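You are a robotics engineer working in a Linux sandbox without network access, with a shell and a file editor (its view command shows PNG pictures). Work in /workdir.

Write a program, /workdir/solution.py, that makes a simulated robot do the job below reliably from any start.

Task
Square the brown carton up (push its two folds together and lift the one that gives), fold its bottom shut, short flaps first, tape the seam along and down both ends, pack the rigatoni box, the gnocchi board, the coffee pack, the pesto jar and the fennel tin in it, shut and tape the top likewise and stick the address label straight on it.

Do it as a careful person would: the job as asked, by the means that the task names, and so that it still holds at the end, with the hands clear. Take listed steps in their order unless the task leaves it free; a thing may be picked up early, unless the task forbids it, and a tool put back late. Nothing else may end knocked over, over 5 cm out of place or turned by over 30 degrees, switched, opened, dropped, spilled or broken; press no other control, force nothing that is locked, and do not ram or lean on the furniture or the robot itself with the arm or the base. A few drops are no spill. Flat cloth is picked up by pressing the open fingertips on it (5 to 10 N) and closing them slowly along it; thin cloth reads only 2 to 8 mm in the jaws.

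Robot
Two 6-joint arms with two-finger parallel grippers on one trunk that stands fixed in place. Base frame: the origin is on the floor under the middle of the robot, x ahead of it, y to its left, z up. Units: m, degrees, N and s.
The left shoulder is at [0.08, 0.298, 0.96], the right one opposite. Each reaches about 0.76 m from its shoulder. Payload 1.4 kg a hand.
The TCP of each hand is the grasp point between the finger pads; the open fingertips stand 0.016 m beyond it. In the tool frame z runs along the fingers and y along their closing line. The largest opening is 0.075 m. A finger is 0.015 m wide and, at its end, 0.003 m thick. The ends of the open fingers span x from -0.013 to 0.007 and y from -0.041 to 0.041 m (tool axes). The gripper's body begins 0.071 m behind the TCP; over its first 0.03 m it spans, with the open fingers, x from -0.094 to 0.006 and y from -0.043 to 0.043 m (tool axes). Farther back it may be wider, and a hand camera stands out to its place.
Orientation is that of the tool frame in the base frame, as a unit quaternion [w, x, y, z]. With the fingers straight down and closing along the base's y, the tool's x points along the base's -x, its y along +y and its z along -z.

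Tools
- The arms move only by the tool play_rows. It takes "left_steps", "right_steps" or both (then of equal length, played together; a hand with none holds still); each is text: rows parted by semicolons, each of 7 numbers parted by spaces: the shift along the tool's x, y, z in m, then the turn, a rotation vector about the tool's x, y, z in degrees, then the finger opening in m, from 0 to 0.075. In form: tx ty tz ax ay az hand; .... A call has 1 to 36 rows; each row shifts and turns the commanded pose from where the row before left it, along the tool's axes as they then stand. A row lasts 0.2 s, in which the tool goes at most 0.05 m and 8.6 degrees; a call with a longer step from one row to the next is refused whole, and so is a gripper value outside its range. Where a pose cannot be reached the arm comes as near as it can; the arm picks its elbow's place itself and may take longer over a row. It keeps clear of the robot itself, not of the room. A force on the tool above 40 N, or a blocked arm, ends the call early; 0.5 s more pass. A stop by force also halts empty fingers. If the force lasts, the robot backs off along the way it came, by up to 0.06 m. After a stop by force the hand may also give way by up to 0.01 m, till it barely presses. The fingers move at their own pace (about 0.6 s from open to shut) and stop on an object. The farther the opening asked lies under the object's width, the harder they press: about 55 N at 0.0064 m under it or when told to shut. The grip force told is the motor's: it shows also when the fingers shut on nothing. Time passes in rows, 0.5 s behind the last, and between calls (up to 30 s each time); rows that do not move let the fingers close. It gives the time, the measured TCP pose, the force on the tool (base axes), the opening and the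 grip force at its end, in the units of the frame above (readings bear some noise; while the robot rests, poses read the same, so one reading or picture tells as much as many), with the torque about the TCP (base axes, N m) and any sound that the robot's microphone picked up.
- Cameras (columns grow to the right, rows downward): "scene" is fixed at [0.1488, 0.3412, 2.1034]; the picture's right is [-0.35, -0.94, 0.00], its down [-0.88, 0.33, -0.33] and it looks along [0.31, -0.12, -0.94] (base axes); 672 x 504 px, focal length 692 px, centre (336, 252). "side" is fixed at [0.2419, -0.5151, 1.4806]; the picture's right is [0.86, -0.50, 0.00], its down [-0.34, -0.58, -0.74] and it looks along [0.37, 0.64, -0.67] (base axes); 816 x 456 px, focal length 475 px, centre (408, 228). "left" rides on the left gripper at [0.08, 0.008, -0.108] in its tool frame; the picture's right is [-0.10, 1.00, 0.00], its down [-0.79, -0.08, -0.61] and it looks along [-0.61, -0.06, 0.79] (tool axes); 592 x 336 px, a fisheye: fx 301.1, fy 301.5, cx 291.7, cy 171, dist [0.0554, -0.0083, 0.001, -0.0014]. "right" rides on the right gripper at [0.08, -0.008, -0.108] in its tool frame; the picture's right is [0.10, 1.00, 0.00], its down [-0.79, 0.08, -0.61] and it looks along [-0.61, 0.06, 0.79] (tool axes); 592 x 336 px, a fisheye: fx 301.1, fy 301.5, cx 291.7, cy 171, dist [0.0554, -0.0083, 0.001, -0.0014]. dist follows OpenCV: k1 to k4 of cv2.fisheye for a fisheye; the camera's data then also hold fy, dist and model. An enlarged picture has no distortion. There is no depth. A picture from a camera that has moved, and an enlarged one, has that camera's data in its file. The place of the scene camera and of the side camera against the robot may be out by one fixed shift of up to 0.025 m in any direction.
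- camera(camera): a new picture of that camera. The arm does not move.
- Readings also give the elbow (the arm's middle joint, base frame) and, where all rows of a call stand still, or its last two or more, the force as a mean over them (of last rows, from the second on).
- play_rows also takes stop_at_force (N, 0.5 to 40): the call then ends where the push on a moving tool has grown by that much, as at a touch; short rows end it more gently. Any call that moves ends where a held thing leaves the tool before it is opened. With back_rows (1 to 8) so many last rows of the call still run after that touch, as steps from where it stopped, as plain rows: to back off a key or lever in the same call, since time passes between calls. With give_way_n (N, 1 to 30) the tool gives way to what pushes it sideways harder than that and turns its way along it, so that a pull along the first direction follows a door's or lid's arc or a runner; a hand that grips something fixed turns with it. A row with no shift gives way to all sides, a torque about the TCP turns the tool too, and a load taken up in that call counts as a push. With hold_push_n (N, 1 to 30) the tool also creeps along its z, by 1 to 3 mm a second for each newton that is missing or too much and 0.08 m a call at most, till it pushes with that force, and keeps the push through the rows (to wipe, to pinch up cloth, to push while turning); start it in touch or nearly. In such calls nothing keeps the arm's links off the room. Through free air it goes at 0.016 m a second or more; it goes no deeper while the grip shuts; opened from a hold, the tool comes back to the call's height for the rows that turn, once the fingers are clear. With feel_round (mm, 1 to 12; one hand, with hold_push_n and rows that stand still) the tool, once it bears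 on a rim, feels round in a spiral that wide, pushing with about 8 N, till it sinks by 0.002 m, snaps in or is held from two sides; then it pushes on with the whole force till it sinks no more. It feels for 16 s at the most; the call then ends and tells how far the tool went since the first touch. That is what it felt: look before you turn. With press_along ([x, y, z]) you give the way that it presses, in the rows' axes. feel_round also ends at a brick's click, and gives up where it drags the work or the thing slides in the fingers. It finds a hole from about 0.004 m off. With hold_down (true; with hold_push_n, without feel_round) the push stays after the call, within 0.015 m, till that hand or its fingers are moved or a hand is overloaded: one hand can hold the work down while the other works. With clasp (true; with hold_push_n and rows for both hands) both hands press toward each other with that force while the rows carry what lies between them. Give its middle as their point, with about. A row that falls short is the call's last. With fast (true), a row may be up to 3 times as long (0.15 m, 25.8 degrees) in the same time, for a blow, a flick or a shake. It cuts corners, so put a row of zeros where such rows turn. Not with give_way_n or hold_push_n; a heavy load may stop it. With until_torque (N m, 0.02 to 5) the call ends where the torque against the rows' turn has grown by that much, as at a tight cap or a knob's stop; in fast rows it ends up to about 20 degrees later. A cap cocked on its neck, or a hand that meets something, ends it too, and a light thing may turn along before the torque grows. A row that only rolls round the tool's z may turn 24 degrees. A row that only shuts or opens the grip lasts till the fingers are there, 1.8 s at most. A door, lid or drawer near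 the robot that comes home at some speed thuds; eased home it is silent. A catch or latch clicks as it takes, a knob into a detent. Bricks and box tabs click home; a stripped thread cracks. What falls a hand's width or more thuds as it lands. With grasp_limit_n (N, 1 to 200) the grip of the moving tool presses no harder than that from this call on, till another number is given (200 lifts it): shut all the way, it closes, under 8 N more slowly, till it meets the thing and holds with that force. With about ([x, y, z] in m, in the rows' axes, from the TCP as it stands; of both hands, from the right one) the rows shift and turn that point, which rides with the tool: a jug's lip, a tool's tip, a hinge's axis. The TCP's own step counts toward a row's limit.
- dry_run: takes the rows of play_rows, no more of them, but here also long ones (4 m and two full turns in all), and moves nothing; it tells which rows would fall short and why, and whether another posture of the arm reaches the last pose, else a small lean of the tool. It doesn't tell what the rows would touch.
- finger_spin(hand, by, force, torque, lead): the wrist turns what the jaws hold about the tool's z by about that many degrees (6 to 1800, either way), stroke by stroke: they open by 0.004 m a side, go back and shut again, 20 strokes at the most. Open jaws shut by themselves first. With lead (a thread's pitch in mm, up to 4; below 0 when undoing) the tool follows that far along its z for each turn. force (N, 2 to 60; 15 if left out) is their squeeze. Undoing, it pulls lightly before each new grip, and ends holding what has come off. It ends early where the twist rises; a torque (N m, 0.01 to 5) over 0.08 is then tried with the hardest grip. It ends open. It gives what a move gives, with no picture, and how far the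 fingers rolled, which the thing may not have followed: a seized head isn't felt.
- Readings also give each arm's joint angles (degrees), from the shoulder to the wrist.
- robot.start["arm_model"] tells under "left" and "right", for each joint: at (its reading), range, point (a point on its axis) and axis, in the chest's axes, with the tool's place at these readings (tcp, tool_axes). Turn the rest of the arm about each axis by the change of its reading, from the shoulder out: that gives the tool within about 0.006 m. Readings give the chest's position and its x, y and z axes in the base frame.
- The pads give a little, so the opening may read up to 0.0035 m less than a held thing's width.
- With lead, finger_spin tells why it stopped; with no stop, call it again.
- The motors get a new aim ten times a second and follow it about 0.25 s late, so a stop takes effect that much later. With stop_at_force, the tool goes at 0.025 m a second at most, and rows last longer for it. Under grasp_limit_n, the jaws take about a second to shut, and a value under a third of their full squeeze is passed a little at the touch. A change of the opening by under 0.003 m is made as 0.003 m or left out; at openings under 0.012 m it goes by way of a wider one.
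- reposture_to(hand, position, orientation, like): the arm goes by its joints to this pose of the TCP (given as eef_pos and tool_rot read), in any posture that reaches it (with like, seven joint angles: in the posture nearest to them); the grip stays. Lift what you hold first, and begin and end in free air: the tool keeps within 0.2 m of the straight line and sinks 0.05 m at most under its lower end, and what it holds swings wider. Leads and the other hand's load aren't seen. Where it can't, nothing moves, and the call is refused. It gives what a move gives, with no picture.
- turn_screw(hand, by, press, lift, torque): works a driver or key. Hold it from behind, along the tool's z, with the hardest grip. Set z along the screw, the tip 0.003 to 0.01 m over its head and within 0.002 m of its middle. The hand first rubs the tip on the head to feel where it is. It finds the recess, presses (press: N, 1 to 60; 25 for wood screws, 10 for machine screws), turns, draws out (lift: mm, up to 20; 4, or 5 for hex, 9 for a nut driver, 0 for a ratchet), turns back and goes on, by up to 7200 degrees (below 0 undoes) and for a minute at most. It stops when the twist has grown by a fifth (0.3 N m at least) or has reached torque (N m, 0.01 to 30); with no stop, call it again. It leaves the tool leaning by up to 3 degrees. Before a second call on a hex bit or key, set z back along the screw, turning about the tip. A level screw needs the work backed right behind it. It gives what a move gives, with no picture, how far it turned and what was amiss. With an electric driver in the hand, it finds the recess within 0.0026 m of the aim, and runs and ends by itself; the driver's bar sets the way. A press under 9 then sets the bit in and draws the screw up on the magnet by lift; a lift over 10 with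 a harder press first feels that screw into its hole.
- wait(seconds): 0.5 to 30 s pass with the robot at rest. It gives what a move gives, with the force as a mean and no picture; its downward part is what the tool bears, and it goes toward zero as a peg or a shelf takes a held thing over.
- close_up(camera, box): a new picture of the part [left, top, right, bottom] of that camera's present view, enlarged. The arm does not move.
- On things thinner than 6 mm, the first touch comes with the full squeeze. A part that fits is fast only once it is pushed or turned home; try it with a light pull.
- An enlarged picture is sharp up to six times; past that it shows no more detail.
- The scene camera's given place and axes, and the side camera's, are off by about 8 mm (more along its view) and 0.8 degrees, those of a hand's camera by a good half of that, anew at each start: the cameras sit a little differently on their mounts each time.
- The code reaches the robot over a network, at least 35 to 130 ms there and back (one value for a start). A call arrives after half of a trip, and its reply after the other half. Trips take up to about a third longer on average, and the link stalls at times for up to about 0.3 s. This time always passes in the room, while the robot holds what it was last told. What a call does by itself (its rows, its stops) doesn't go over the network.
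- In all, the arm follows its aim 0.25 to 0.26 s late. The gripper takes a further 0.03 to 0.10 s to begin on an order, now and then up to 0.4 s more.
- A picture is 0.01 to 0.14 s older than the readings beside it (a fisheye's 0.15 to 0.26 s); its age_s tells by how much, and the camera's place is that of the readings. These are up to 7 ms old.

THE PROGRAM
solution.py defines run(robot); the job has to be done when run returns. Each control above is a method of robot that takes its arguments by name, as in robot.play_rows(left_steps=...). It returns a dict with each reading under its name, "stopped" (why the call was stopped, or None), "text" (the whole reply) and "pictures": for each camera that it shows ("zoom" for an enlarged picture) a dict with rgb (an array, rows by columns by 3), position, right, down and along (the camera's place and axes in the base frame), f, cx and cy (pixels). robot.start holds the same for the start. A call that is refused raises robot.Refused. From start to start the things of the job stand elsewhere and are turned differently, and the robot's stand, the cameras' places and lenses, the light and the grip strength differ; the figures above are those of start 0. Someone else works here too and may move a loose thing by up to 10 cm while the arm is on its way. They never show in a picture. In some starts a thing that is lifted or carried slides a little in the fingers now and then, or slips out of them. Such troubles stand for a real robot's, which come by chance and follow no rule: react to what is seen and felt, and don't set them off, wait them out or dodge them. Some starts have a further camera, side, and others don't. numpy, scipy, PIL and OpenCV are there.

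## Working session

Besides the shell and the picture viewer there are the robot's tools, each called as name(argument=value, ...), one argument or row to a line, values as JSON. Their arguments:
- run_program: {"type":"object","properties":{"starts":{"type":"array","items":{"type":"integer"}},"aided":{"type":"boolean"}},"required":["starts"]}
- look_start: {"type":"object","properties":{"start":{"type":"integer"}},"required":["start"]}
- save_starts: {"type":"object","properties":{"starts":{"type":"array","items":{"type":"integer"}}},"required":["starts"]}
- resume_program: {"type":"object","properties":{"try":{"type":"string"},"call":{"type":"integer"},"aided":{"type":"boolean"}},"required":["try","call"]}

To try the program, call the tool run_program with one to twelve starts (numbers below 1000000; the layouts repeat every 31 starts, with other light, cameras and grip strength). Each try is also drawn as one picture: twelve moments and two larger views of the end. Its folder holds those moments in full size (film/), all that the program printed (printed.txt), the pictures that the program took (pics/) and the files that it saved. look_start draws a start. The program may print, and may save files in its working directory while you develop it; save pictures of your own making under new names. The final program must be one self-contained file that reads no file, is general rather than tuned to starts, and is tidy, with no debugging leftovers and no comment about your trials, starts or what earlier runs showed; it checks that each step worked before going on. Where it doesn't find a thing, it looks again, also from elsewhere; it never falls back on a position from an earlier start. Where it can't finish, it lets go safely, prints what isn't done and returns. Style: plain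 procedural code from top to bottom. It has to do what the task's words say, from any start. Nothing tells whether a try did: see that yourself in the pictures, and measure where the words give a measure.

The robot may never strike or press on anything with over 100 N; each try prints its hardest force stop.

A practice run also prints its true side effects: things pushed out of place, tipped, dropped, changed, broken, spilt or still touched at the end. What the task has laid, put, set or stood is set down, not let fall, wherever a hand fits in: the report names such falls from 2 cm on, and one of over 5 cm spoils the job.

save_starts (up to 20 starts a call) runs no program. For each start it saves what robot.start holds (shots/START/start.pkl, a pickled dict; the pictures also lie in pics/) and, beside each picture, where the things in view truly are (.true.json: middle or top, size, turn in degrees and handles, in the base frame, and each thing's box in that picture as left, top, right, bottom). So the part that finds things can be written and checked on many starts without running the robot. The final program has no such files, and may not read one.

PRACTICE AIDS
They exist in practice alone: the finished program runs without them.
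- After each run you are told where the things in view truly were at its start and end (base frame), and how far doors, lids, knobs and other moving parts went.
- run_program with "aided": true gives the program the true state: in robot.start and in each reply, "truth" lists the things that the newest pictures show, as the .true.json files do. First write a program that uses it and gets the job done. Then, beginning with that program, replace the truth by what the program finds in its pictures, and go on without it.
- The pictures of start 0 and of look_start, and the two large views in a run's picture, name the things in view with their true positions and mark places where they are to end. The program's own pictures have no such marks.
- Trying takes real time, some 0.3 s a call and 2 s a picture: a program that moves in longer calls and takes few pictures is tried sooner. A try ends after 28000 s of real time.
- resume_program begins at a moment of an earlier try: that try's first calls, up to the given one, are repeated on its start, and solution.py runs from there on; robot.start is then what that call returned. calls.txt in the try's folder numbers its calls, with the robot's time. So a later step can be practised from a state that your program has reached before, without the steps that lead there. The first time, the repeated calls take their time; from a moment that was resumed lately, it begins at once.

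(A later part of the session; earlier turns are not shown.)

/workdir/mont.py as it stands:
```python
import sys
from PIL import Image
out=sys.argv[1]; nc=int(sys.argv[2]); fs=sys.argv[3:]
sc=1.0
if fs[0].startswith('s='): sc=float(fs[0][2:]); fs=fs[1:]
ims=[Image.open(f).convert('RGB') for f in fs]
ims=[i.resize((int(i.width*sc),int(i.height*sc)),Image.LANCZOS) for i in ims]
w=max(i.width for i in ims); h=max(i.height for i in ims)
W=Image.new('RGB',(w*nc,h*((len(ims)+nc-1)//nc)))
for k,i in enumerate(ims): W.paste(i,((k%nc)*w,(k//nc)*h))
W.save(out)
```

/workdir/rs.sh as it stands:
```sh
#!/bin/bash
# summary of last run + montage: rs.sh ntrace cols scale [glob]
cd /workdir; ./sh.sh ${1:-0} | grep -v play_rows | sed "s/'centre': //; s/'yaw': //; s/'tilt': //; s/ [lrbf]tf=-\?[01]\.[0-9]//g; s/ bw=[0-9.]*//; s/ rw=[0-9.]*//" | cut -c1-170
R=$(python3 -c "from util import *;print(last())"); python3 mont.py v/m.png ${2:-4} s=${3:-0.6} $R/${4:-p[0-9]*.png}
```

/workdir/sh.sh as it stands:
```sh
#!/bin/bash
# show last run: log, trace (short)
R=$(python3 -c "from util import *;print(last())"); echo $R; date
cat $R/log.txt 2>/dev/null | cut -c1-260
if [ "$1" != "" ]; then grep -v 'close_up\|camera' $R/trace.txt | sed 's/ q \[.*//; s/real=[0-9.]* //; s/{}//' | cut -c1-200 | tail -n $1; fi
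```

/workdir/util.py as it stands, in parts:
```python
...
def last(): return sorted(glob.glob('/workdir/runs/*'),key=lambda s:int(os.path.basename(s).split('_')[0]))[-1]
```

resume_program(
  try="045_start9",
  call=52,
  aided=true,
)

```text
start 9: the program ran to its end; ended at 248 s after 75 calls; force stops 0; side effects: none; picture: runs/047_start9/film.png
truly, at the start (base frame, m): brown carton middle [0.41, -0.045, 0.742], turned -90.0 degrees; rigatoni box middle [0.591, 0.324, 0.761], turned 10.0 degrees; brown carton inside top [0.36, -0.045, 0.828], turned -90.0 degrees; gnocchi board middle [0.455, 0.44, 0.748], turned 12.0 degrees; coffee pack middle [0.386, 0.341, 0.76], turned -20.0 degrees; pesto jar middle [0.605, 0.144, 0.766], turned 67.0 degrees; fennel tin middle [0.623, 0.008, 0.76], turned -145.0 degrees; address label middle [0.635, -0.3, 0.815], turned -90.0 degrees; red tape gun middle [0.439, -0.466, 0.769], turned 10.0 degrees; brown carton right bottom flap middle [0.315, -0.25, 0.745], turned to -0.0 degrees (shut 90.0, open 0.0); brown carton back bottom flap middle [0.311, -0.215, 0.752], turned to 0.0 degrees (shut 90.0, open 0.0); brown carton left bottom flap middle [0.315, -0.01, 0.749], turned to 0.0 degrees (shut 90.0, open 0.0); brown carton right wall middle [0.41, -0.25, 0.745], turned to 2.0 degrees (shut 90.0, open 0.0); brown carton left wall middle [0.41, -0.01, 0.749], turned to 2.0 degrees (shut 90.0, open 0.0); brown carton back wall middle [0.41, -0.215, 0.752], turned to 178.0 degrees (shut 90.0, open 0.0); brown carton front bottom flap middle [0.311, -0.045, 0.742], turned to 0.0 degrees (shut 90.0, open 0.0)
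truly, at the end (base frame, m): brown carton middle [0.394, -0.221, 0.881], turned -38.0 degrees; rigatoni box middle [0.591, 0.324, 0.761], turned 10.0 degrees; brown carton inside top [0.448, -0.153, 0.931], turned -38.0 degrees; gnocchi board middle [0.455, 0.44, 0.748], turned 12.0 degrees; coffee pack middle [0.386, 0.341, 0.76], turned -20.0 degrees; pesto jar middle [0.605, 0.144, 0.766], turned 67.0 degrees; fennel tin middle [0.623, 0.008, 0.76], turned -145.0 degrees; address label middle [0.635, -0.3, 0.815], turned -90.0 degrees; brown carton back bottom flap middle [0.478, -0.121, 0.937], turned to 90.3 degrees (shut 90.0, open 0.0); red tape gun middle [0.444, -0.463, 0.769], turned 21.0 degrees; brown carton left bottom flap middle [0.387, -0.106, 0.933], turned to 90.0 degrees (shut 90.0, open 0.0); brown carton back wall middle [0.505, -0.087, 0.881], turned to 91.2 degrees (shut 90.0, open 0.0); brown carton left wall middle [0.354, -0.078, 0.881], turned to 88.8 degrees (shut 90.0, open 0.0); brown carton front bottom flap middle [0.421, -0.187, 0.937], turned to 90.2 degrees (shut 90.0, open 0.0); brown carton right bottom flap middle [0.512, -0.202, 0.933], turned to 90.0 degrees (shut 90.0, open 0.0); brown carton right wall middle [0.545, -0.23, 0.881], turned to 88.8 degrees (shut 90.0, open 0.0)
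truly, parts that move: brown carton right bottom flap turns from 90 (shut) to 0 (open) degrees: -0 at the start, -0 to 90 on the way, 90 at the end; brown carton back bottom flap turns from 90 (shut) to 0 (open) degrees: 0 at the start, 0 to 90.3 on the way, 90.3 at the end; brown carton left bottom flap turns from 90 (shut) to 0 (open) degrees: 0 at the start, 0 to 90 on the way, 90 at the end; brown carton right wall turns from 90 (shut) to 0 (open) degrees: 2 at the start, 2 to 88.9 on the way, 88.8 at the end; brown carton left wall turns from 90 (shut) to 0 (open) degrees: 2 at the start, 2 to 88.9 on the way, 88.8 at the end; brown carton back wall turns from 90 (shut) to 0 (open) degrees: 178 at the start, 91.1 to 178 on the way, 91.2 at the end; brown carton front bottom flap turns from 90 (shut) to 0 (open) degrees: 0 at the start, 0 to 90.3 on the way, 90.2 at the end; brown carton right top flap turns from 90 (shut) to 0 (open) degrees: -0 at the start, -0 to -0 on the way, 0 at the end
```

```bash
cd /workdir && cat > tr.sh <<'E'
#!/bin/bash
# compact trace: tr.sh from to [rundir]
R=${3:-$(python3 -c "from util import *;print(last())")}
awk -v a=$1 -v b=$2 '/^[0-9]/{p=($1>=a && $1<=b)} p' $R/trace.txt | sed 's/ q \[.*//; s/{}//; s/ real=[0-9.]*//' | grep -v 'close_up\|camera' | cut -c1-170 | paste -sd' ' | sed 's/ \([0-9]* \(play_rows\|wait\|reposture_to\)\)/\n\1/g; s/play_rows//g; s/  */ /g; s/\. / /g; s/\.\]/]/g; s/\[ /[/g; s/ ff \[-\?0 -\?0 -\?0\]//g; s/!! None//g'
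E
chmod +x tr.sh; ./rs.sh 0 5 0.5 | sed 's/[lrbf]bf=90.[0-9] //g; s/lw=[0-9.]*//'; ./tr.sh 74 125
```

```text
/workdir/runs/047_start9
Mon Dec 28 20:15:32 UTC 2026
box [ 0.4325 -0.043   0.937 ] 2.9 b
MARK turned call 59 t 123.2
held 24
gun {[0.439, -0.471, 1.009], 25.0, 0} w 0.0218 F [-2.   3.  -5.7] M [-0.28, 0.21, -0.03] FL [ 0.2 -0.6  0. ] ['red tape gun']
MARK gun call 65 t 143.0
box [ 0.421  -0.1205  0.937 ] 49.5 b
MARK hold call 69 t 149.3
EASED right call 70 [ 0.5774 -0.51    1.0497] [-36.  61.  14.  78.  47.  35.] 0deg 30mm
EASED right call 70 [ 0.6124 -0.4183  1.1097] [-25.  55.  14.  73.  44.  16.] 0deg 40mm
drop 0.021228511579225895
MARK ready call 77 t 166.9
p04_wall  {[0.362, -0.186, 0.881], -41.0, 90}
edge 0.007994970986633654
p05_half  {[0.362, -0.186, 0.881], -41.0, 90}
MARK half call 88 t 182.2
p06_top  {[0.363, -0.186, 0.881], -41.0, 90}
MARK top call 94 t 194.1
p07_over  {[0.363, -0.186, 0.881], -41.0, 90}
far wall -0.003676801411633651
p08_down  {[0.363, -0.186, 0.881], -41.0, 90}
MARK down call 103 t 208.2
e 0.13236954633703069
p09_c0  {[0.363, -0.186, 0.881], -41.0, 90}
p10_c52  {[0.363, -0.186, 0.881], -41.0, 90}
p11_c62  {[0.363, -0.186, 0.881], -41.0, 90}
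p12_c72  {[0.365, -0.184, 0.881], -41.0, 90}
p13_c82  {[0.365, -0.185, 0.881], -41.0, 90}
p14_c82  {[0.365, -0.185, 0.881], -41.0, 90}
p15_up  {[0.394, -0.221, 0.881], -38.0, 90}
MARK cut call 118 t 225.3
gun {[0.444, -0.463, 0.769], 21.0, 0} w 0.0699 F [ 0.4  0.6 -2.8] M [-0.06, 0.0, -0.04] FL [-0.4 -1.   0. ] ['red tape gun']
p16_back  {[0.394, -0.221, 0.881], -38.0, 90}
MARK back call 127 t 247.1
74 t=161.3 r cmd [0.489 -0.179 0.948] err [-9 2 -1] rot [0 2 0] F [4 -1 -1] w 0.0218
75 t=162.4 r cmd [0.489 -0.179 0.943] err [-8 2 -1] rot [0 1 0] F [6 -1 0] w 0.0218
76 t=163.4 r cmd [0.489 -0.179 0.938] err [-2 4 4] rot [1 0 1] F [5 -1 3] w 0.0218
77 t=166.9 r cmd [0.538 -0.22 0.879] err [-6 1 1] rot [-0 1 0] F [1 -1 -2] w 0.0218
78 t=169.3 r cmd [0.522 -0.207 0.879] err [-3 6 1] rot [1 0 0] ff [-6 5 0] F [10 -6 -3] w 0.0218
79 t=170.4 r cmd [0.518 -0.203 0.887] err [2 4 -0] rot [1 -0 0] ff [-7 4 1] F [11 -6 -3] w 0.0218
80 t=171.9 r cmd [0.517 -0.202 0.912] err [2 3 3] rot [0 -0 0] ff [-8 3 2] F [7 -6 -3] w 0.0218  ['heard: rip']
81 t=173.0 r cmd [0.517 -0.202 0.929] err [2 3 1] rot [0 -0 -0] ff [-8 3 1] F [-2 -3 -8] w 0.0218  ['heard: rip']
83 t=176.7 r cmd [0.503 -0.191 0.953] err [-14 13 5] rot [2 2 1] ff [-2 1 0] F [5 -2 1] w 0.0218  ['heard: rip']
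84 t=177.7 r cmd [0.501 -0.189 0.951] err [-12 9 4] rot [2 2 1] ff [-0 -0 -8] F [6 -1 8] w 0.0218  ['heard: rip']
85 t=178.8 r cmd [0.483 -0.174 0.954] err [6 -3 -0] rot [-0 -1 -0] ff [1 -0 -8] F [4 -1 10] w 0.0218
86 t=180.4 r cmd [0.445 -0.141 0.954] err [22 -8 1] rot [-2 -4 -0] ff [0 -0 -8] F [4 -2 7] w 0.0218  ['heard: rip']
87 t=182.2 r cmd [0.404 -0.106 0.955] err [-1 2 0] rot [0 -0 1] ff [-2 -1 -8] F [4 -1 6] w 0.0218  ['heard: rip']
89 t=186.4 l cmd [0.457 0.113 1.017] err [-0 -0 -1] rot [0 0 0] F [-8 -3 -3] w 0.0000
90 t=188.2 r cmd [0.385 -0.089 0.956] err [0 0 -0] rot [0 0 -0] ff [-2 -1 -8] F [4 0 7] w 0.0218  ['heard: rip']
91 t=190.2 r cmd [0.366 -0.073 0.956] err [0 -3 -1] rot [-0 -0 -0] ff [-2 -2 -8] F [3 2 5] w 0.0218  ['heard: rip']
92 t=192.3 r cmd [0.348 -0.058 0.955] err [-2 -6 -2] rot [-1 0 -1] ff [-2 -1 -8] F [2 -0 5] w 0.0218  ['heard: rip']
93 t=194.1 r cmd [0.333 -0.045 0.952] err [-2 -4 -2] rot [-1 0 -0] ff [-1 -0 -8] F [2 -5 1] w 0.0218  ['heard: rip']
95 t=196.7 l cmd [0.457 -0.067 0.949] err [-2 -0 1] rot [-0 -0 -0] F [1 1 1] w 0.0000
96 t=198.7 l cmd [0.457 -0.067 0.941] err [8 -2 -2] rot [-0 -3 1] ff [0 0 -22] F [1 1 20] w 0.0000
97 t=202.3 r cmd [0.308 -0.024 0.926] err [-3 2 -2] rot [0 1 1] ff [0 0 -1] F [1 -1 -2] w 0.0218
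99 t=204.7 l cmd [0.457 -0.067 0.941] err [5 -2 -3] rot [-0 -2 1] ff [-3 3 -22] F [0 -1 20] w 0.0000 r cmd [0.313 -0.029 0.925] err [1 -5 3] rot [-0 -1 -1] ff [6 -5 -1] F [-6 4 -5] w 0.0218  ['heard: rip']
100 t=205.7 r cmd [0.316 -0.031 0.917] err [-1 -0 2] rot [1 -0 -1] ff [7 -4 -2] F [-6 7 -2] w 0.0218  ['heard: rip']
101 t=207.0 r cmd [0.316 -0.031 0.897] err [-1 0 1] rot [1 -0 -1] ff [7 -4 -2] F [-5 4 -1] w 0.0218  ['heard: rip']
102 t=208.2 r cmd [0.315 -0.03 0.877] err [-1 0 1] rot [1 -0 -1] ff [7 -4 -2] F [-3 4 -1] w 0.0218
104 t=210.3 r cmd [0.31 -0.025 0.871] err [-1 0 2] rot [-0 -0 0] F [0 -0 -1] w 0.0218
106 t=212.5 r cmd [0.308 -0.024 0.869] err [0 -1 1] rot [-0 -0 0] F [-0 1 -6] w 0.0218
108 t=214.4 r cmd [0.305 -0.021 0.867] err [-4 14 4] rot [2 0 1] F [-5 1 -5] w 0.0218
110 t=216.6 r cmd [0.303 -0.02 0.865] err [-5 30 14] rot [5 -0 2] F [-3 6 2] w 0.0218
112 t=218.7 r cmd [0.301 -0.018 0.863] err [-4 40 28] rot [7 -1 3] F [-2 6 5] w 0.0218
114 t=220.5 r cmd [0.292 -0.01 0.847] err [5 46 37] rot [8 -3 3] F [-3 2 6] w 0.0218
116 t=223.5 l cmd [0.468 0.069 1.05 ] err [-2 -2 -1] rot [0 0 -0] F [0 -0 1] w 0.0000  ['heard: snap']
117 t=225.3 r cmd [0.284 -0.003 0.997] err [-3 2 0] rot [0 0 0] F [0 -4 -10] w 0.0218
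121 t=233.9 r cmd [0.486 -0.313 1.005] err [1 -0 1] rot [-0 -0 0] F [-7 5 -10] w 0.0218
122 t=240.4 r cmd [0.587 -0.468 0.809] err [-0 5 2] rot [-0 -0 1] F [-1 -1 -1] w 0.0218
123 t=242.4 r cmd [0.587 -0.468 0.769] err [-1 1 2] rot [-0 -0 0] F [0 0 -1] w 0.0218
124 t=244.9 r cmd [0.388 -0.491 0.75 ] err [-0 -1 -0] rot [-1 -1 2] F [-1 0 1] w 0.0699
125 t=247.1 r cmd [0.388 -0.491 0.97 ] err [-0 1 -1] rot [-0 0 -0] F [0 1 -3] w 0.0699
```

View /workdir/v/m.png

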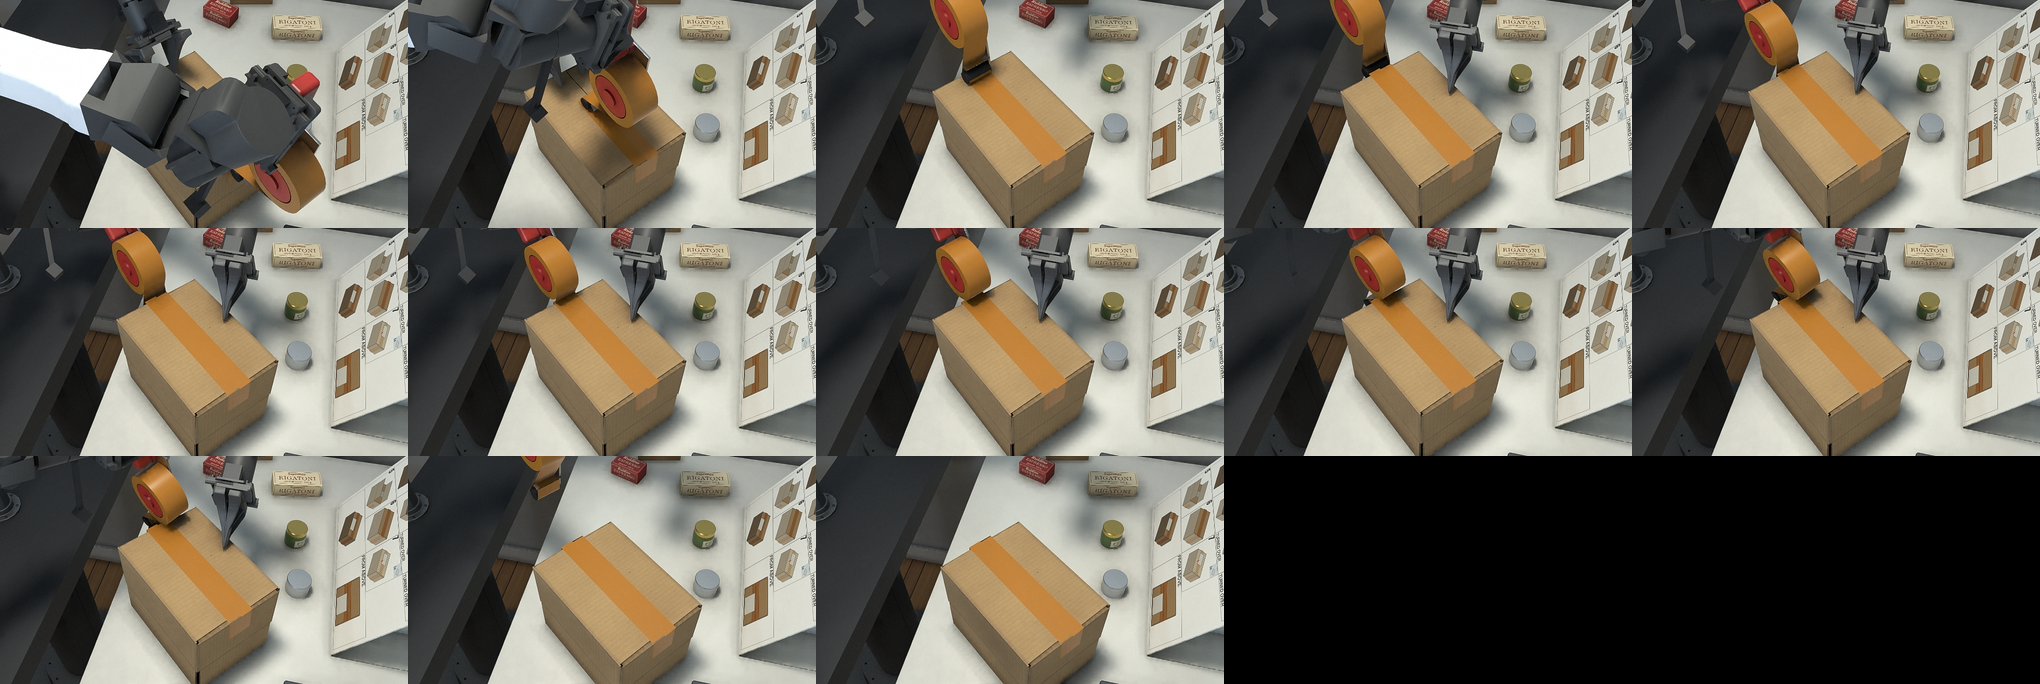

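```bash
cd /workdir && R=runs/047_start9; python3 mont.py v/m.png 2 s=1 $R/scene1.png $R/p16_back.png $R/left1.png $R/right1.png; python3 - <<'E'
from PIL import Image
im=Image.open('/workdir/runs/047_start9/film.png'); print(im.size)
E
```

```text
(1280, 1000)
```

View /workdir/v/m.png

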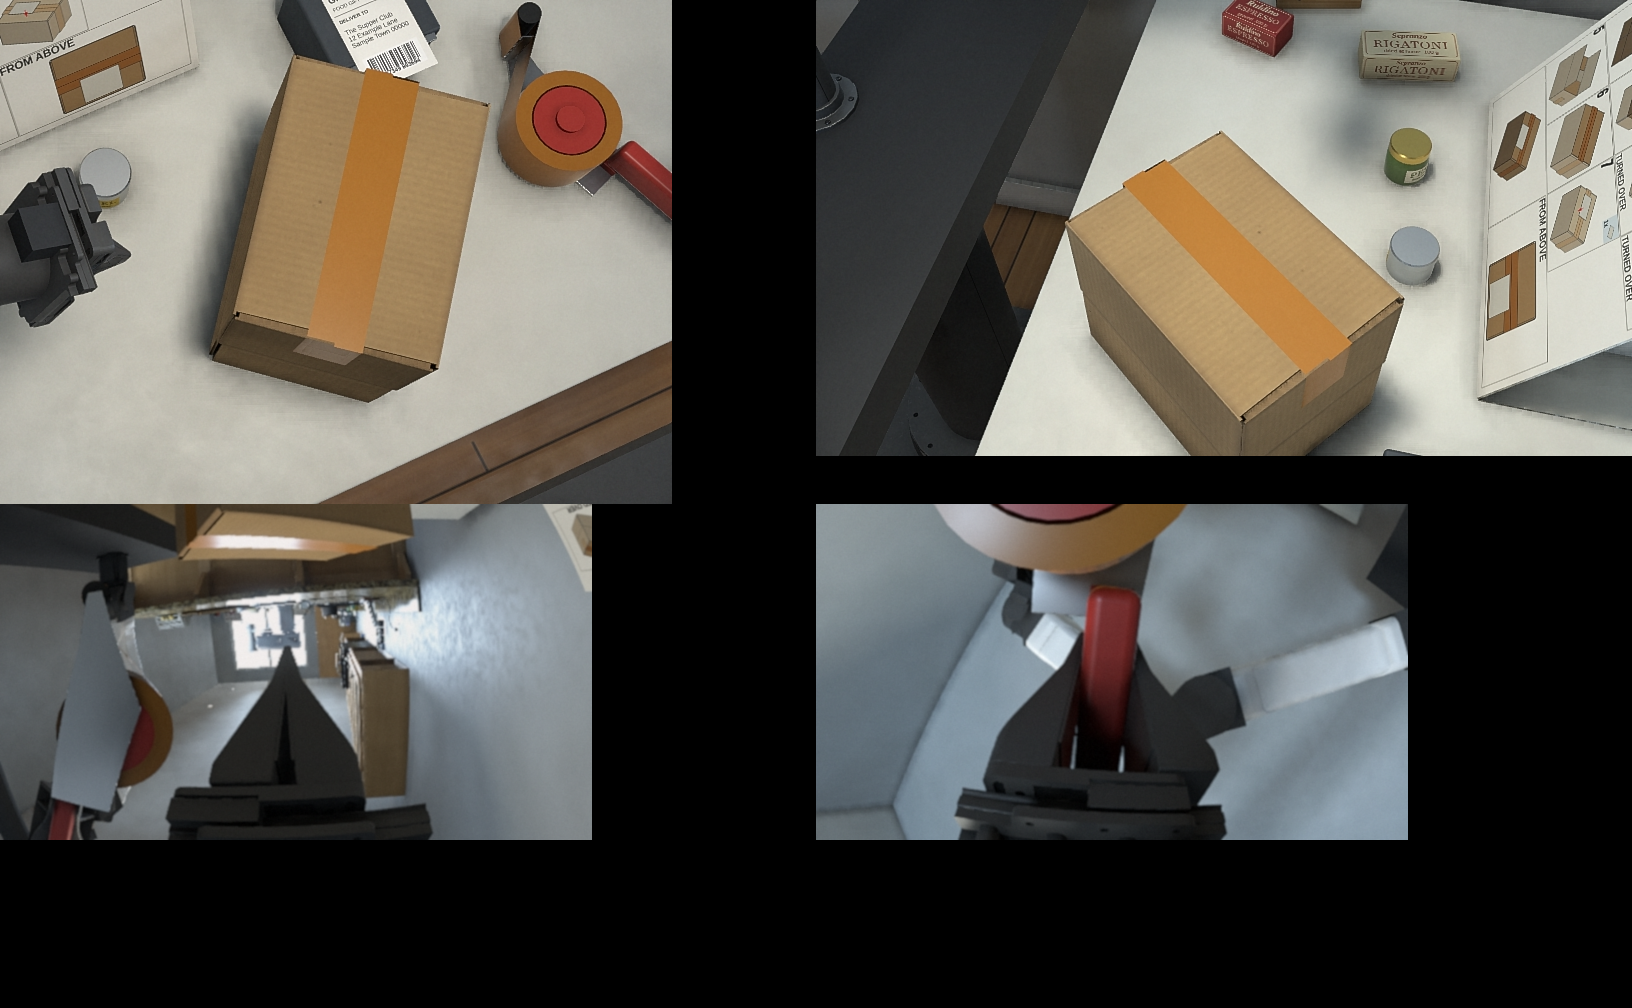

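```bash
cd /workdir; cat kin.py mot.py
```

```text
from collections import namedtuple

import numpy as np
from scipy.spatial.transform import Rotation as Rot

TABLE = 0.74
SIDE = {"left": 1.0, "right": -1.0}
LIMITS = np.array([[-148, 173], [-88, 118], [2, 175], [-88, 88], [2, 178], [-118, 118]], float)
DOWN = np.diag([-1.0, 1.0, -1.0])
WRIST_TO_TCP = np.array([0.044, 0.0, 0.1664])
X, Y, Z = np.eye(3)


def vec(*a):
    return np.array(a, float)


def unit(v):
    v = np.asarray(v, float)
    return v / (np.linalg.norm(v) + 1e-12)


def rx(a):
    c, s = np.cos(np.radians(a)), np.sin(np.radians(a))
    return np.array([[1, 0, 0], [0, c, -s], [0, s, c]])


def ry(a):
    c, s = np.cos(np.radians(a)), np.sin(np.radians(a))
    return np.array([[c, 0, s], [0, 1, 0], [-s, 0, c]])


def rz(a):
    c, s = np.cos(np.radians(a)), np.sin(np.radians(a))
    return np.array([[c, -s, 0], [s, c, 0], [0, 0, 1]])


def turn(v):
    return Rot.from_rotvec(np.radians(v)).as_matrix()


def turn_of(R):
    return np.degrees(Rot.from_matrix(R).as_rotvec())


def wrap(a):
    return (a + 180.0) % 360.0 - 180.0


def arm_points(hand, q):
    """Shoulder, elbow, wrist pitch joint, wrist middle, TCP and tool axes for six joint angles."""
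    s = SIDE[hand]
    A = rz(-s * q[0])
    shoulder = vec(0.06, 0.3 * s, 0.96) + A @ vec(0.02, 0, 0)
    elbow = shoulder + A @ ry(q[1]) @ vec(0, 0, 0.264)
    pitch = elbow + A @ ry(q[1] + q[2]) @ vec(-0.06, 0, 0.245)
    wrist = pitch + A @ ry(q[1] + q[2] + q[3]) @ vec(0, 0, 0.074)
    R = A @ ry(q[1] + q[2] + q[3] - 180) @ rx(s * (q[4] - 90)) @ DOWN @ rz(-s * q[5])
    return shoulder, elbow, pitch, wrist, wrist + R @ WRIST_TO_TCP, R


def solve_arm(hand, p, R):
    """Joint angles for a TCP pose and the smallest margin to a limit in degrees (below 0: out of reach)."""
    s = SIDE[hand]
    w = p - R @ WRIST_TO_TCP - vec(0.06, 0.3 * s, 0.96)
    az = np.degrees(np.arctan2(w[1], w[0]))
    M = rz(-az) @ R
    z = M[:, 2]
    yaw = np.degrees(np.arcsin(np.clip(z[1], -1, 1)))
    phi = wrap(np.degrees(np.arctan2(-z[0], -z[2])) + 45) - 45
    N = (ry(phi) @ rx(yaw) @ DOWN).T @ M
    roll = np.degrees(np.arctan2(N[1, 0], N[0, 0]))
    r = np.hypot(w[0], w[1]) - 0.02 + 0.074 * np.sin(np.radians(phi))
    h = w[2] + 0.074 * np.cos(np.radians(phi))
    a, b, d = 0.264, 0.25224, np.hypot(r, h)
    c = (d * d - a * a - b * b) / (2 * a * b)
    bend = np.arccos(np.clip(c, -1, 1))
    q2 = np.degrees(np.arctan2(r, h) - np.arctan2(b * np.sin(bend), a + b * np.cos(bend)))
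    q3 = np.degrees(bend) + 13.76
    q = vec(-s * az, q2, q3, phi + 180 - q2 - q3, 90 + s * yaw, -s * roll)
    margin = min((q - LIMITS[:, 0]).min(), (LIMITS[:, 1] - q).min(), (a + b - d) * 1000)
    return q, margin


STIFFNESS = vec(380, 430, 230, 23, 13, 11)
TIP = vec(-0.003, 0.0, 0.016)
ZERO = np.zeros(3)
Way = namedtuple("Way", "p R grip push", defaults=(None, ZERO))


class State:
    """What the program knows: the robot, its last reply and the commanded poses."""


S = State()


def read_pose(hand):
    w = S.last[hand + "_tool_rot"]
    return vec(*S.last[hand + "_eef_pos"]), Rot.from_quat([w[1], w[2], w[3], w[0]]).as_matrix()


def offset_pose(hand, p, R, offsets):
    """The pose that the tool has when the joints stand so many degrees further."""
    q = solve_arm(hand, p, R)[0]
    p0, R0 = arm_points(hand, q)[4:]
    p1, R1 = arm_points(hand, q + offsets)[4:]
    return p + p1 - p0, R1 @ R0.T @ R


def pose(hand):
    return offset_pose(hand, *read_pose(hand), S.offsets[hand])


def tip_at(hand):
    p, R = pose(hand)
    return p + R @ TIP


def force(hand):
    return vec(*S.last.get(hand + "_mean force", S.last[hand + "_ft_force"]))


def width(hand):
    return S.last[hand + "_grip_width"]


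def call(tool, **args):
    reply = getattr(S.robot, tool)(**args)
    if "left_eef_pos" in reply:
        S.last = reply
    return reply


def begin(robot):
    S.robot, S.last = robot, robot.start
    S.offsets = {h: np.zeros(6) for h in SIDE}
    S.load = {h: (0.0, ZERO) for h in SIDE}
    S.point, S.into = {h: TIP for h in SIDE}, ZERO
    S.sent = {h: read_pose(h) for h in SIDE}
    S.cmd = {h: Way(*pose(h), 0.075) for h in SIDE}


def tool(azimuth, tilt=0.0, roll=0.0):
    """Tool axes: fingers down, leant by tilt so that they point along the azimuth, rolled about themselves."""
    return rz(azimuth) @ ry(-tilt) @ DOWN @ rz(roll)


def tip(p, R, grip=None, push=ZERO):
    """The waypoint that puts the middle between the fingertips at p."""
    return Way(p - R @ TIP, R, grip, push)


def blend(a, b, t):
    return Way(a.p + t * (b.p - a.p), a.R @ turn(t * turn_of(a.R.T @ b.R)), b.grip, a.push + t * (b.push - a.push))


def eased(hand, p, R, spare=3.0):
    """The pose, turned or drawn in as little as is needed to keep the joints off their ends."""
    for _ in range(12):
        q, margin = solve_arm(hand, p, R)
        if margin > spare - 1.0:
            break
        shoulder, _, _, _, reached, _ = arm_points(hand, q)
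        if q[2] < 13.76 + 14:
            p = reached + 0.002 * unit(shoulder - reached)
        R = arm_points(hand, np.clip(q, LIMITS[:, 0] + spare, LIMITS[:, 1] - spare))[5]
    return p, R


def command(hand, way):
    """The pose to ask for, so that the soft joints come to rest at the waypoint under its push and the load."""
    bend = np.zeros(6)
    weight, centre = S.load[hand]
    if weight or way.push.any():
        q = solve_arm(hand, way.p, way.R)[0]
        near = [arm_points(hand, q + d)[4:] for d in np.vstack([np.zeros(6), 0.1 * np.eye(6)])]
        work = np.array([(p + R @ S.point[hand]) @ way.push + (p + R @ centre)[2] * weight for p, R in near])
        bend = np.degrees((work[1:] - work[0]) / np.radians(0.1) / STIFFNESS)
    return eased(hand, *offset_pose(hand, way.p, way.R, bend - S.offsets[hand]))


def play(paths, step=0.03, swing=7.0, rest=0, **options):
    """Takes each hand through its list of waypoints; the lists run in step. Tells whether it got through."""
    rows = {h: [] for h in paths}
    at = {h: S.cmd[h] for h in paths}
    sent = {h: S.sent[h] for h in paths}
    for k in range(max(len(w) for w in paths.values())):
        goal, n = {}, 1
        for h, ways in paths.items():
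            g = Way(*ways[min(k, len(ways) - 1)])
            goal[h] = g._replace(grip=at[h].grip) if g.grip is None else g
            (p0, R0), sent[h] = sent[h], command(h, g)
            n = max(n, np.linalg.norm(sent[h][0] - p0) / step, np.linalg.norm(turn_of(R0.T @ sent[h][1])) / swing)
        n = int(np.ceil(n - 1e-6))
        for h in paths:
            rows[h] += [blend(at[h], goal[h], (i + 1) / n) for i in range(n)]
        at = goal
    for h in rows:
        rows[h] += [rows[h][-1]] * rest
    for k in range(0, len(rows[h]), 36):
        for h in rows:
            text = []
            for way in rows[h][k:k + 36]:
                (p0, R0), (p1, R1) = S.sent[h], command(h, way)
                shift, spin = R0.T @ (p1 - p0), turn_of(R0.T @ R1)
                part = 1 / max(1.0, np.linalg.norm(shift) / 0.049, np.linalg.norm(spin) / 8.5)
                text.append("%.5f %.5f %.5f %.3f %.3f %.3f %.4f" % (*(part * shift), *(part * spin), way.grip))
                S.sent[h], S.cmd[h] = (p0 + R0 @ (part * shift), R0 @ turn(part * spin)), way
            options[h + "_steps"] = ";".join(text)
        reply = call("play_rows", **options)
        if reply["stopped"] or "out of reach" in reply["text"]:
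            for h in rows:
                S.sent[h], S.cmd[h] = read_pose(h), Way(*pose(h), S.cmd[h].grip)
            return False
    return True


def contact(hand, way=None):
    """Where the hand's working point is, or would be at a waypoint."""
    p, R = pose(hand) if way is None else way[:2]
    return p + R @ S.point[hand]


def effort(hand):
    """The force that the working point exerts, judged by how far it lags behind its waypoint."""
    way = S.cmd[hand]
    q = solve_arm(hand, way.p, way.R)[0]
    near = np.array([contact(hand, arm_points(hand, q + d)[4:]) for d in np.vstack([np.zeros(6), 0.1 * np.eye(6)])])
    lever = (near[1:] - near[0]) / np.radians(0.1)
    softness = lever.T @ (lever / STIFFNESS[:, None]) + 0.0006 * np.eye(3)
    return way.push + np.linalg.solve(softness, contact(hand, way) - contact(hand))


def guide(hand, ways, most=3.0, **options):
    """Like play for one hand, but makes up for what holds it back. Along its push the hand follows the surface."""
    for way in ways:
        into, drag = unit(way.push), effort(hand)
        for normal in (S.into, into):
            drag = drag - normal * (normal @ drag)
        drag *= min(1.0, most / (np.linalg.norm(drag) + 1e-9))
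        depth = np.clip(into @ (contact(hand) - contact(hand, way)), -0.012, 0.012) if S.into @ into > 0.9 else 0.0
        S.into = into
        if not play({hand: [way._replace(p=way.p + depth * into, push=way.push + drag)]}, **options):
            return False
    return True


def move(hand, p=None, R=None, grip=None, push=ZERO, **options):
    now = S.cmd[hand]
    return play({hand: [Way(now.p if p is None else p, now.R if R is None else R, grip, push)]}, **options)


def swing_path(hand, goal, n=6):
    """Waypoints along which the joints turn evenly, while the hand's working point goes straight."""
    start = S.cmd[hand]
    q0, q1 = (solve_arm(hand, *eased(hand, *way[:2]))[0] for way in (start, goal))
    a, b = contact(hand, start), contact(hand, goal)
    turns = [arm_points(hand, q0 + (q1 - q0) * k / n)[5] for k in range(1, n)]
    return [Way(a + (b - a) * (k + 1) / n - R @ S.point[hand], R, goal.grip) for k, R in enumerate(turns)] + [goal]


def feel(hand, way, direction, far=0.03):
    """Steps from a waypoint along a direction till the working point is held back; gives how far it had got then."""
    play({hand: [way]}, rest=1)
    free = direction @ (contact(hand) - contact(hand, way))
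    for depth in np.arange(0.005, far, 0.005):
        play({hand: [way._replace(p=way.p + depth * direction)]}, rest=1)
        reached = direction @ (contact(hand) - contact(hand, way))
        if depth + free - reached > 0.004:
            return reached
    return None


def project(pic, P):
    c = (np.asarray(P, float) - pic["position"]) @ np.array([pic["right"], pic["down"], pic["along"]]).T
    if pic.get("model") == "fisheye":
        r = np.hypot(c[..., 0], c[..., 1]) + 1e-9
        t = np.arctan2(r, c[..., 2])
        k = t * (1 + sum(d * t ** (2 * i + 2) for i, d in enumerate(pic["dist"]))) / r
    else:
        k = 1 / c[..., 2]
    return np.stack([pic["cx"] + pic["f"] * k * c[..., 0], pic["cy"] + pic.get("fy", pic["f"]) * k * c[..., 1]], -1)
```

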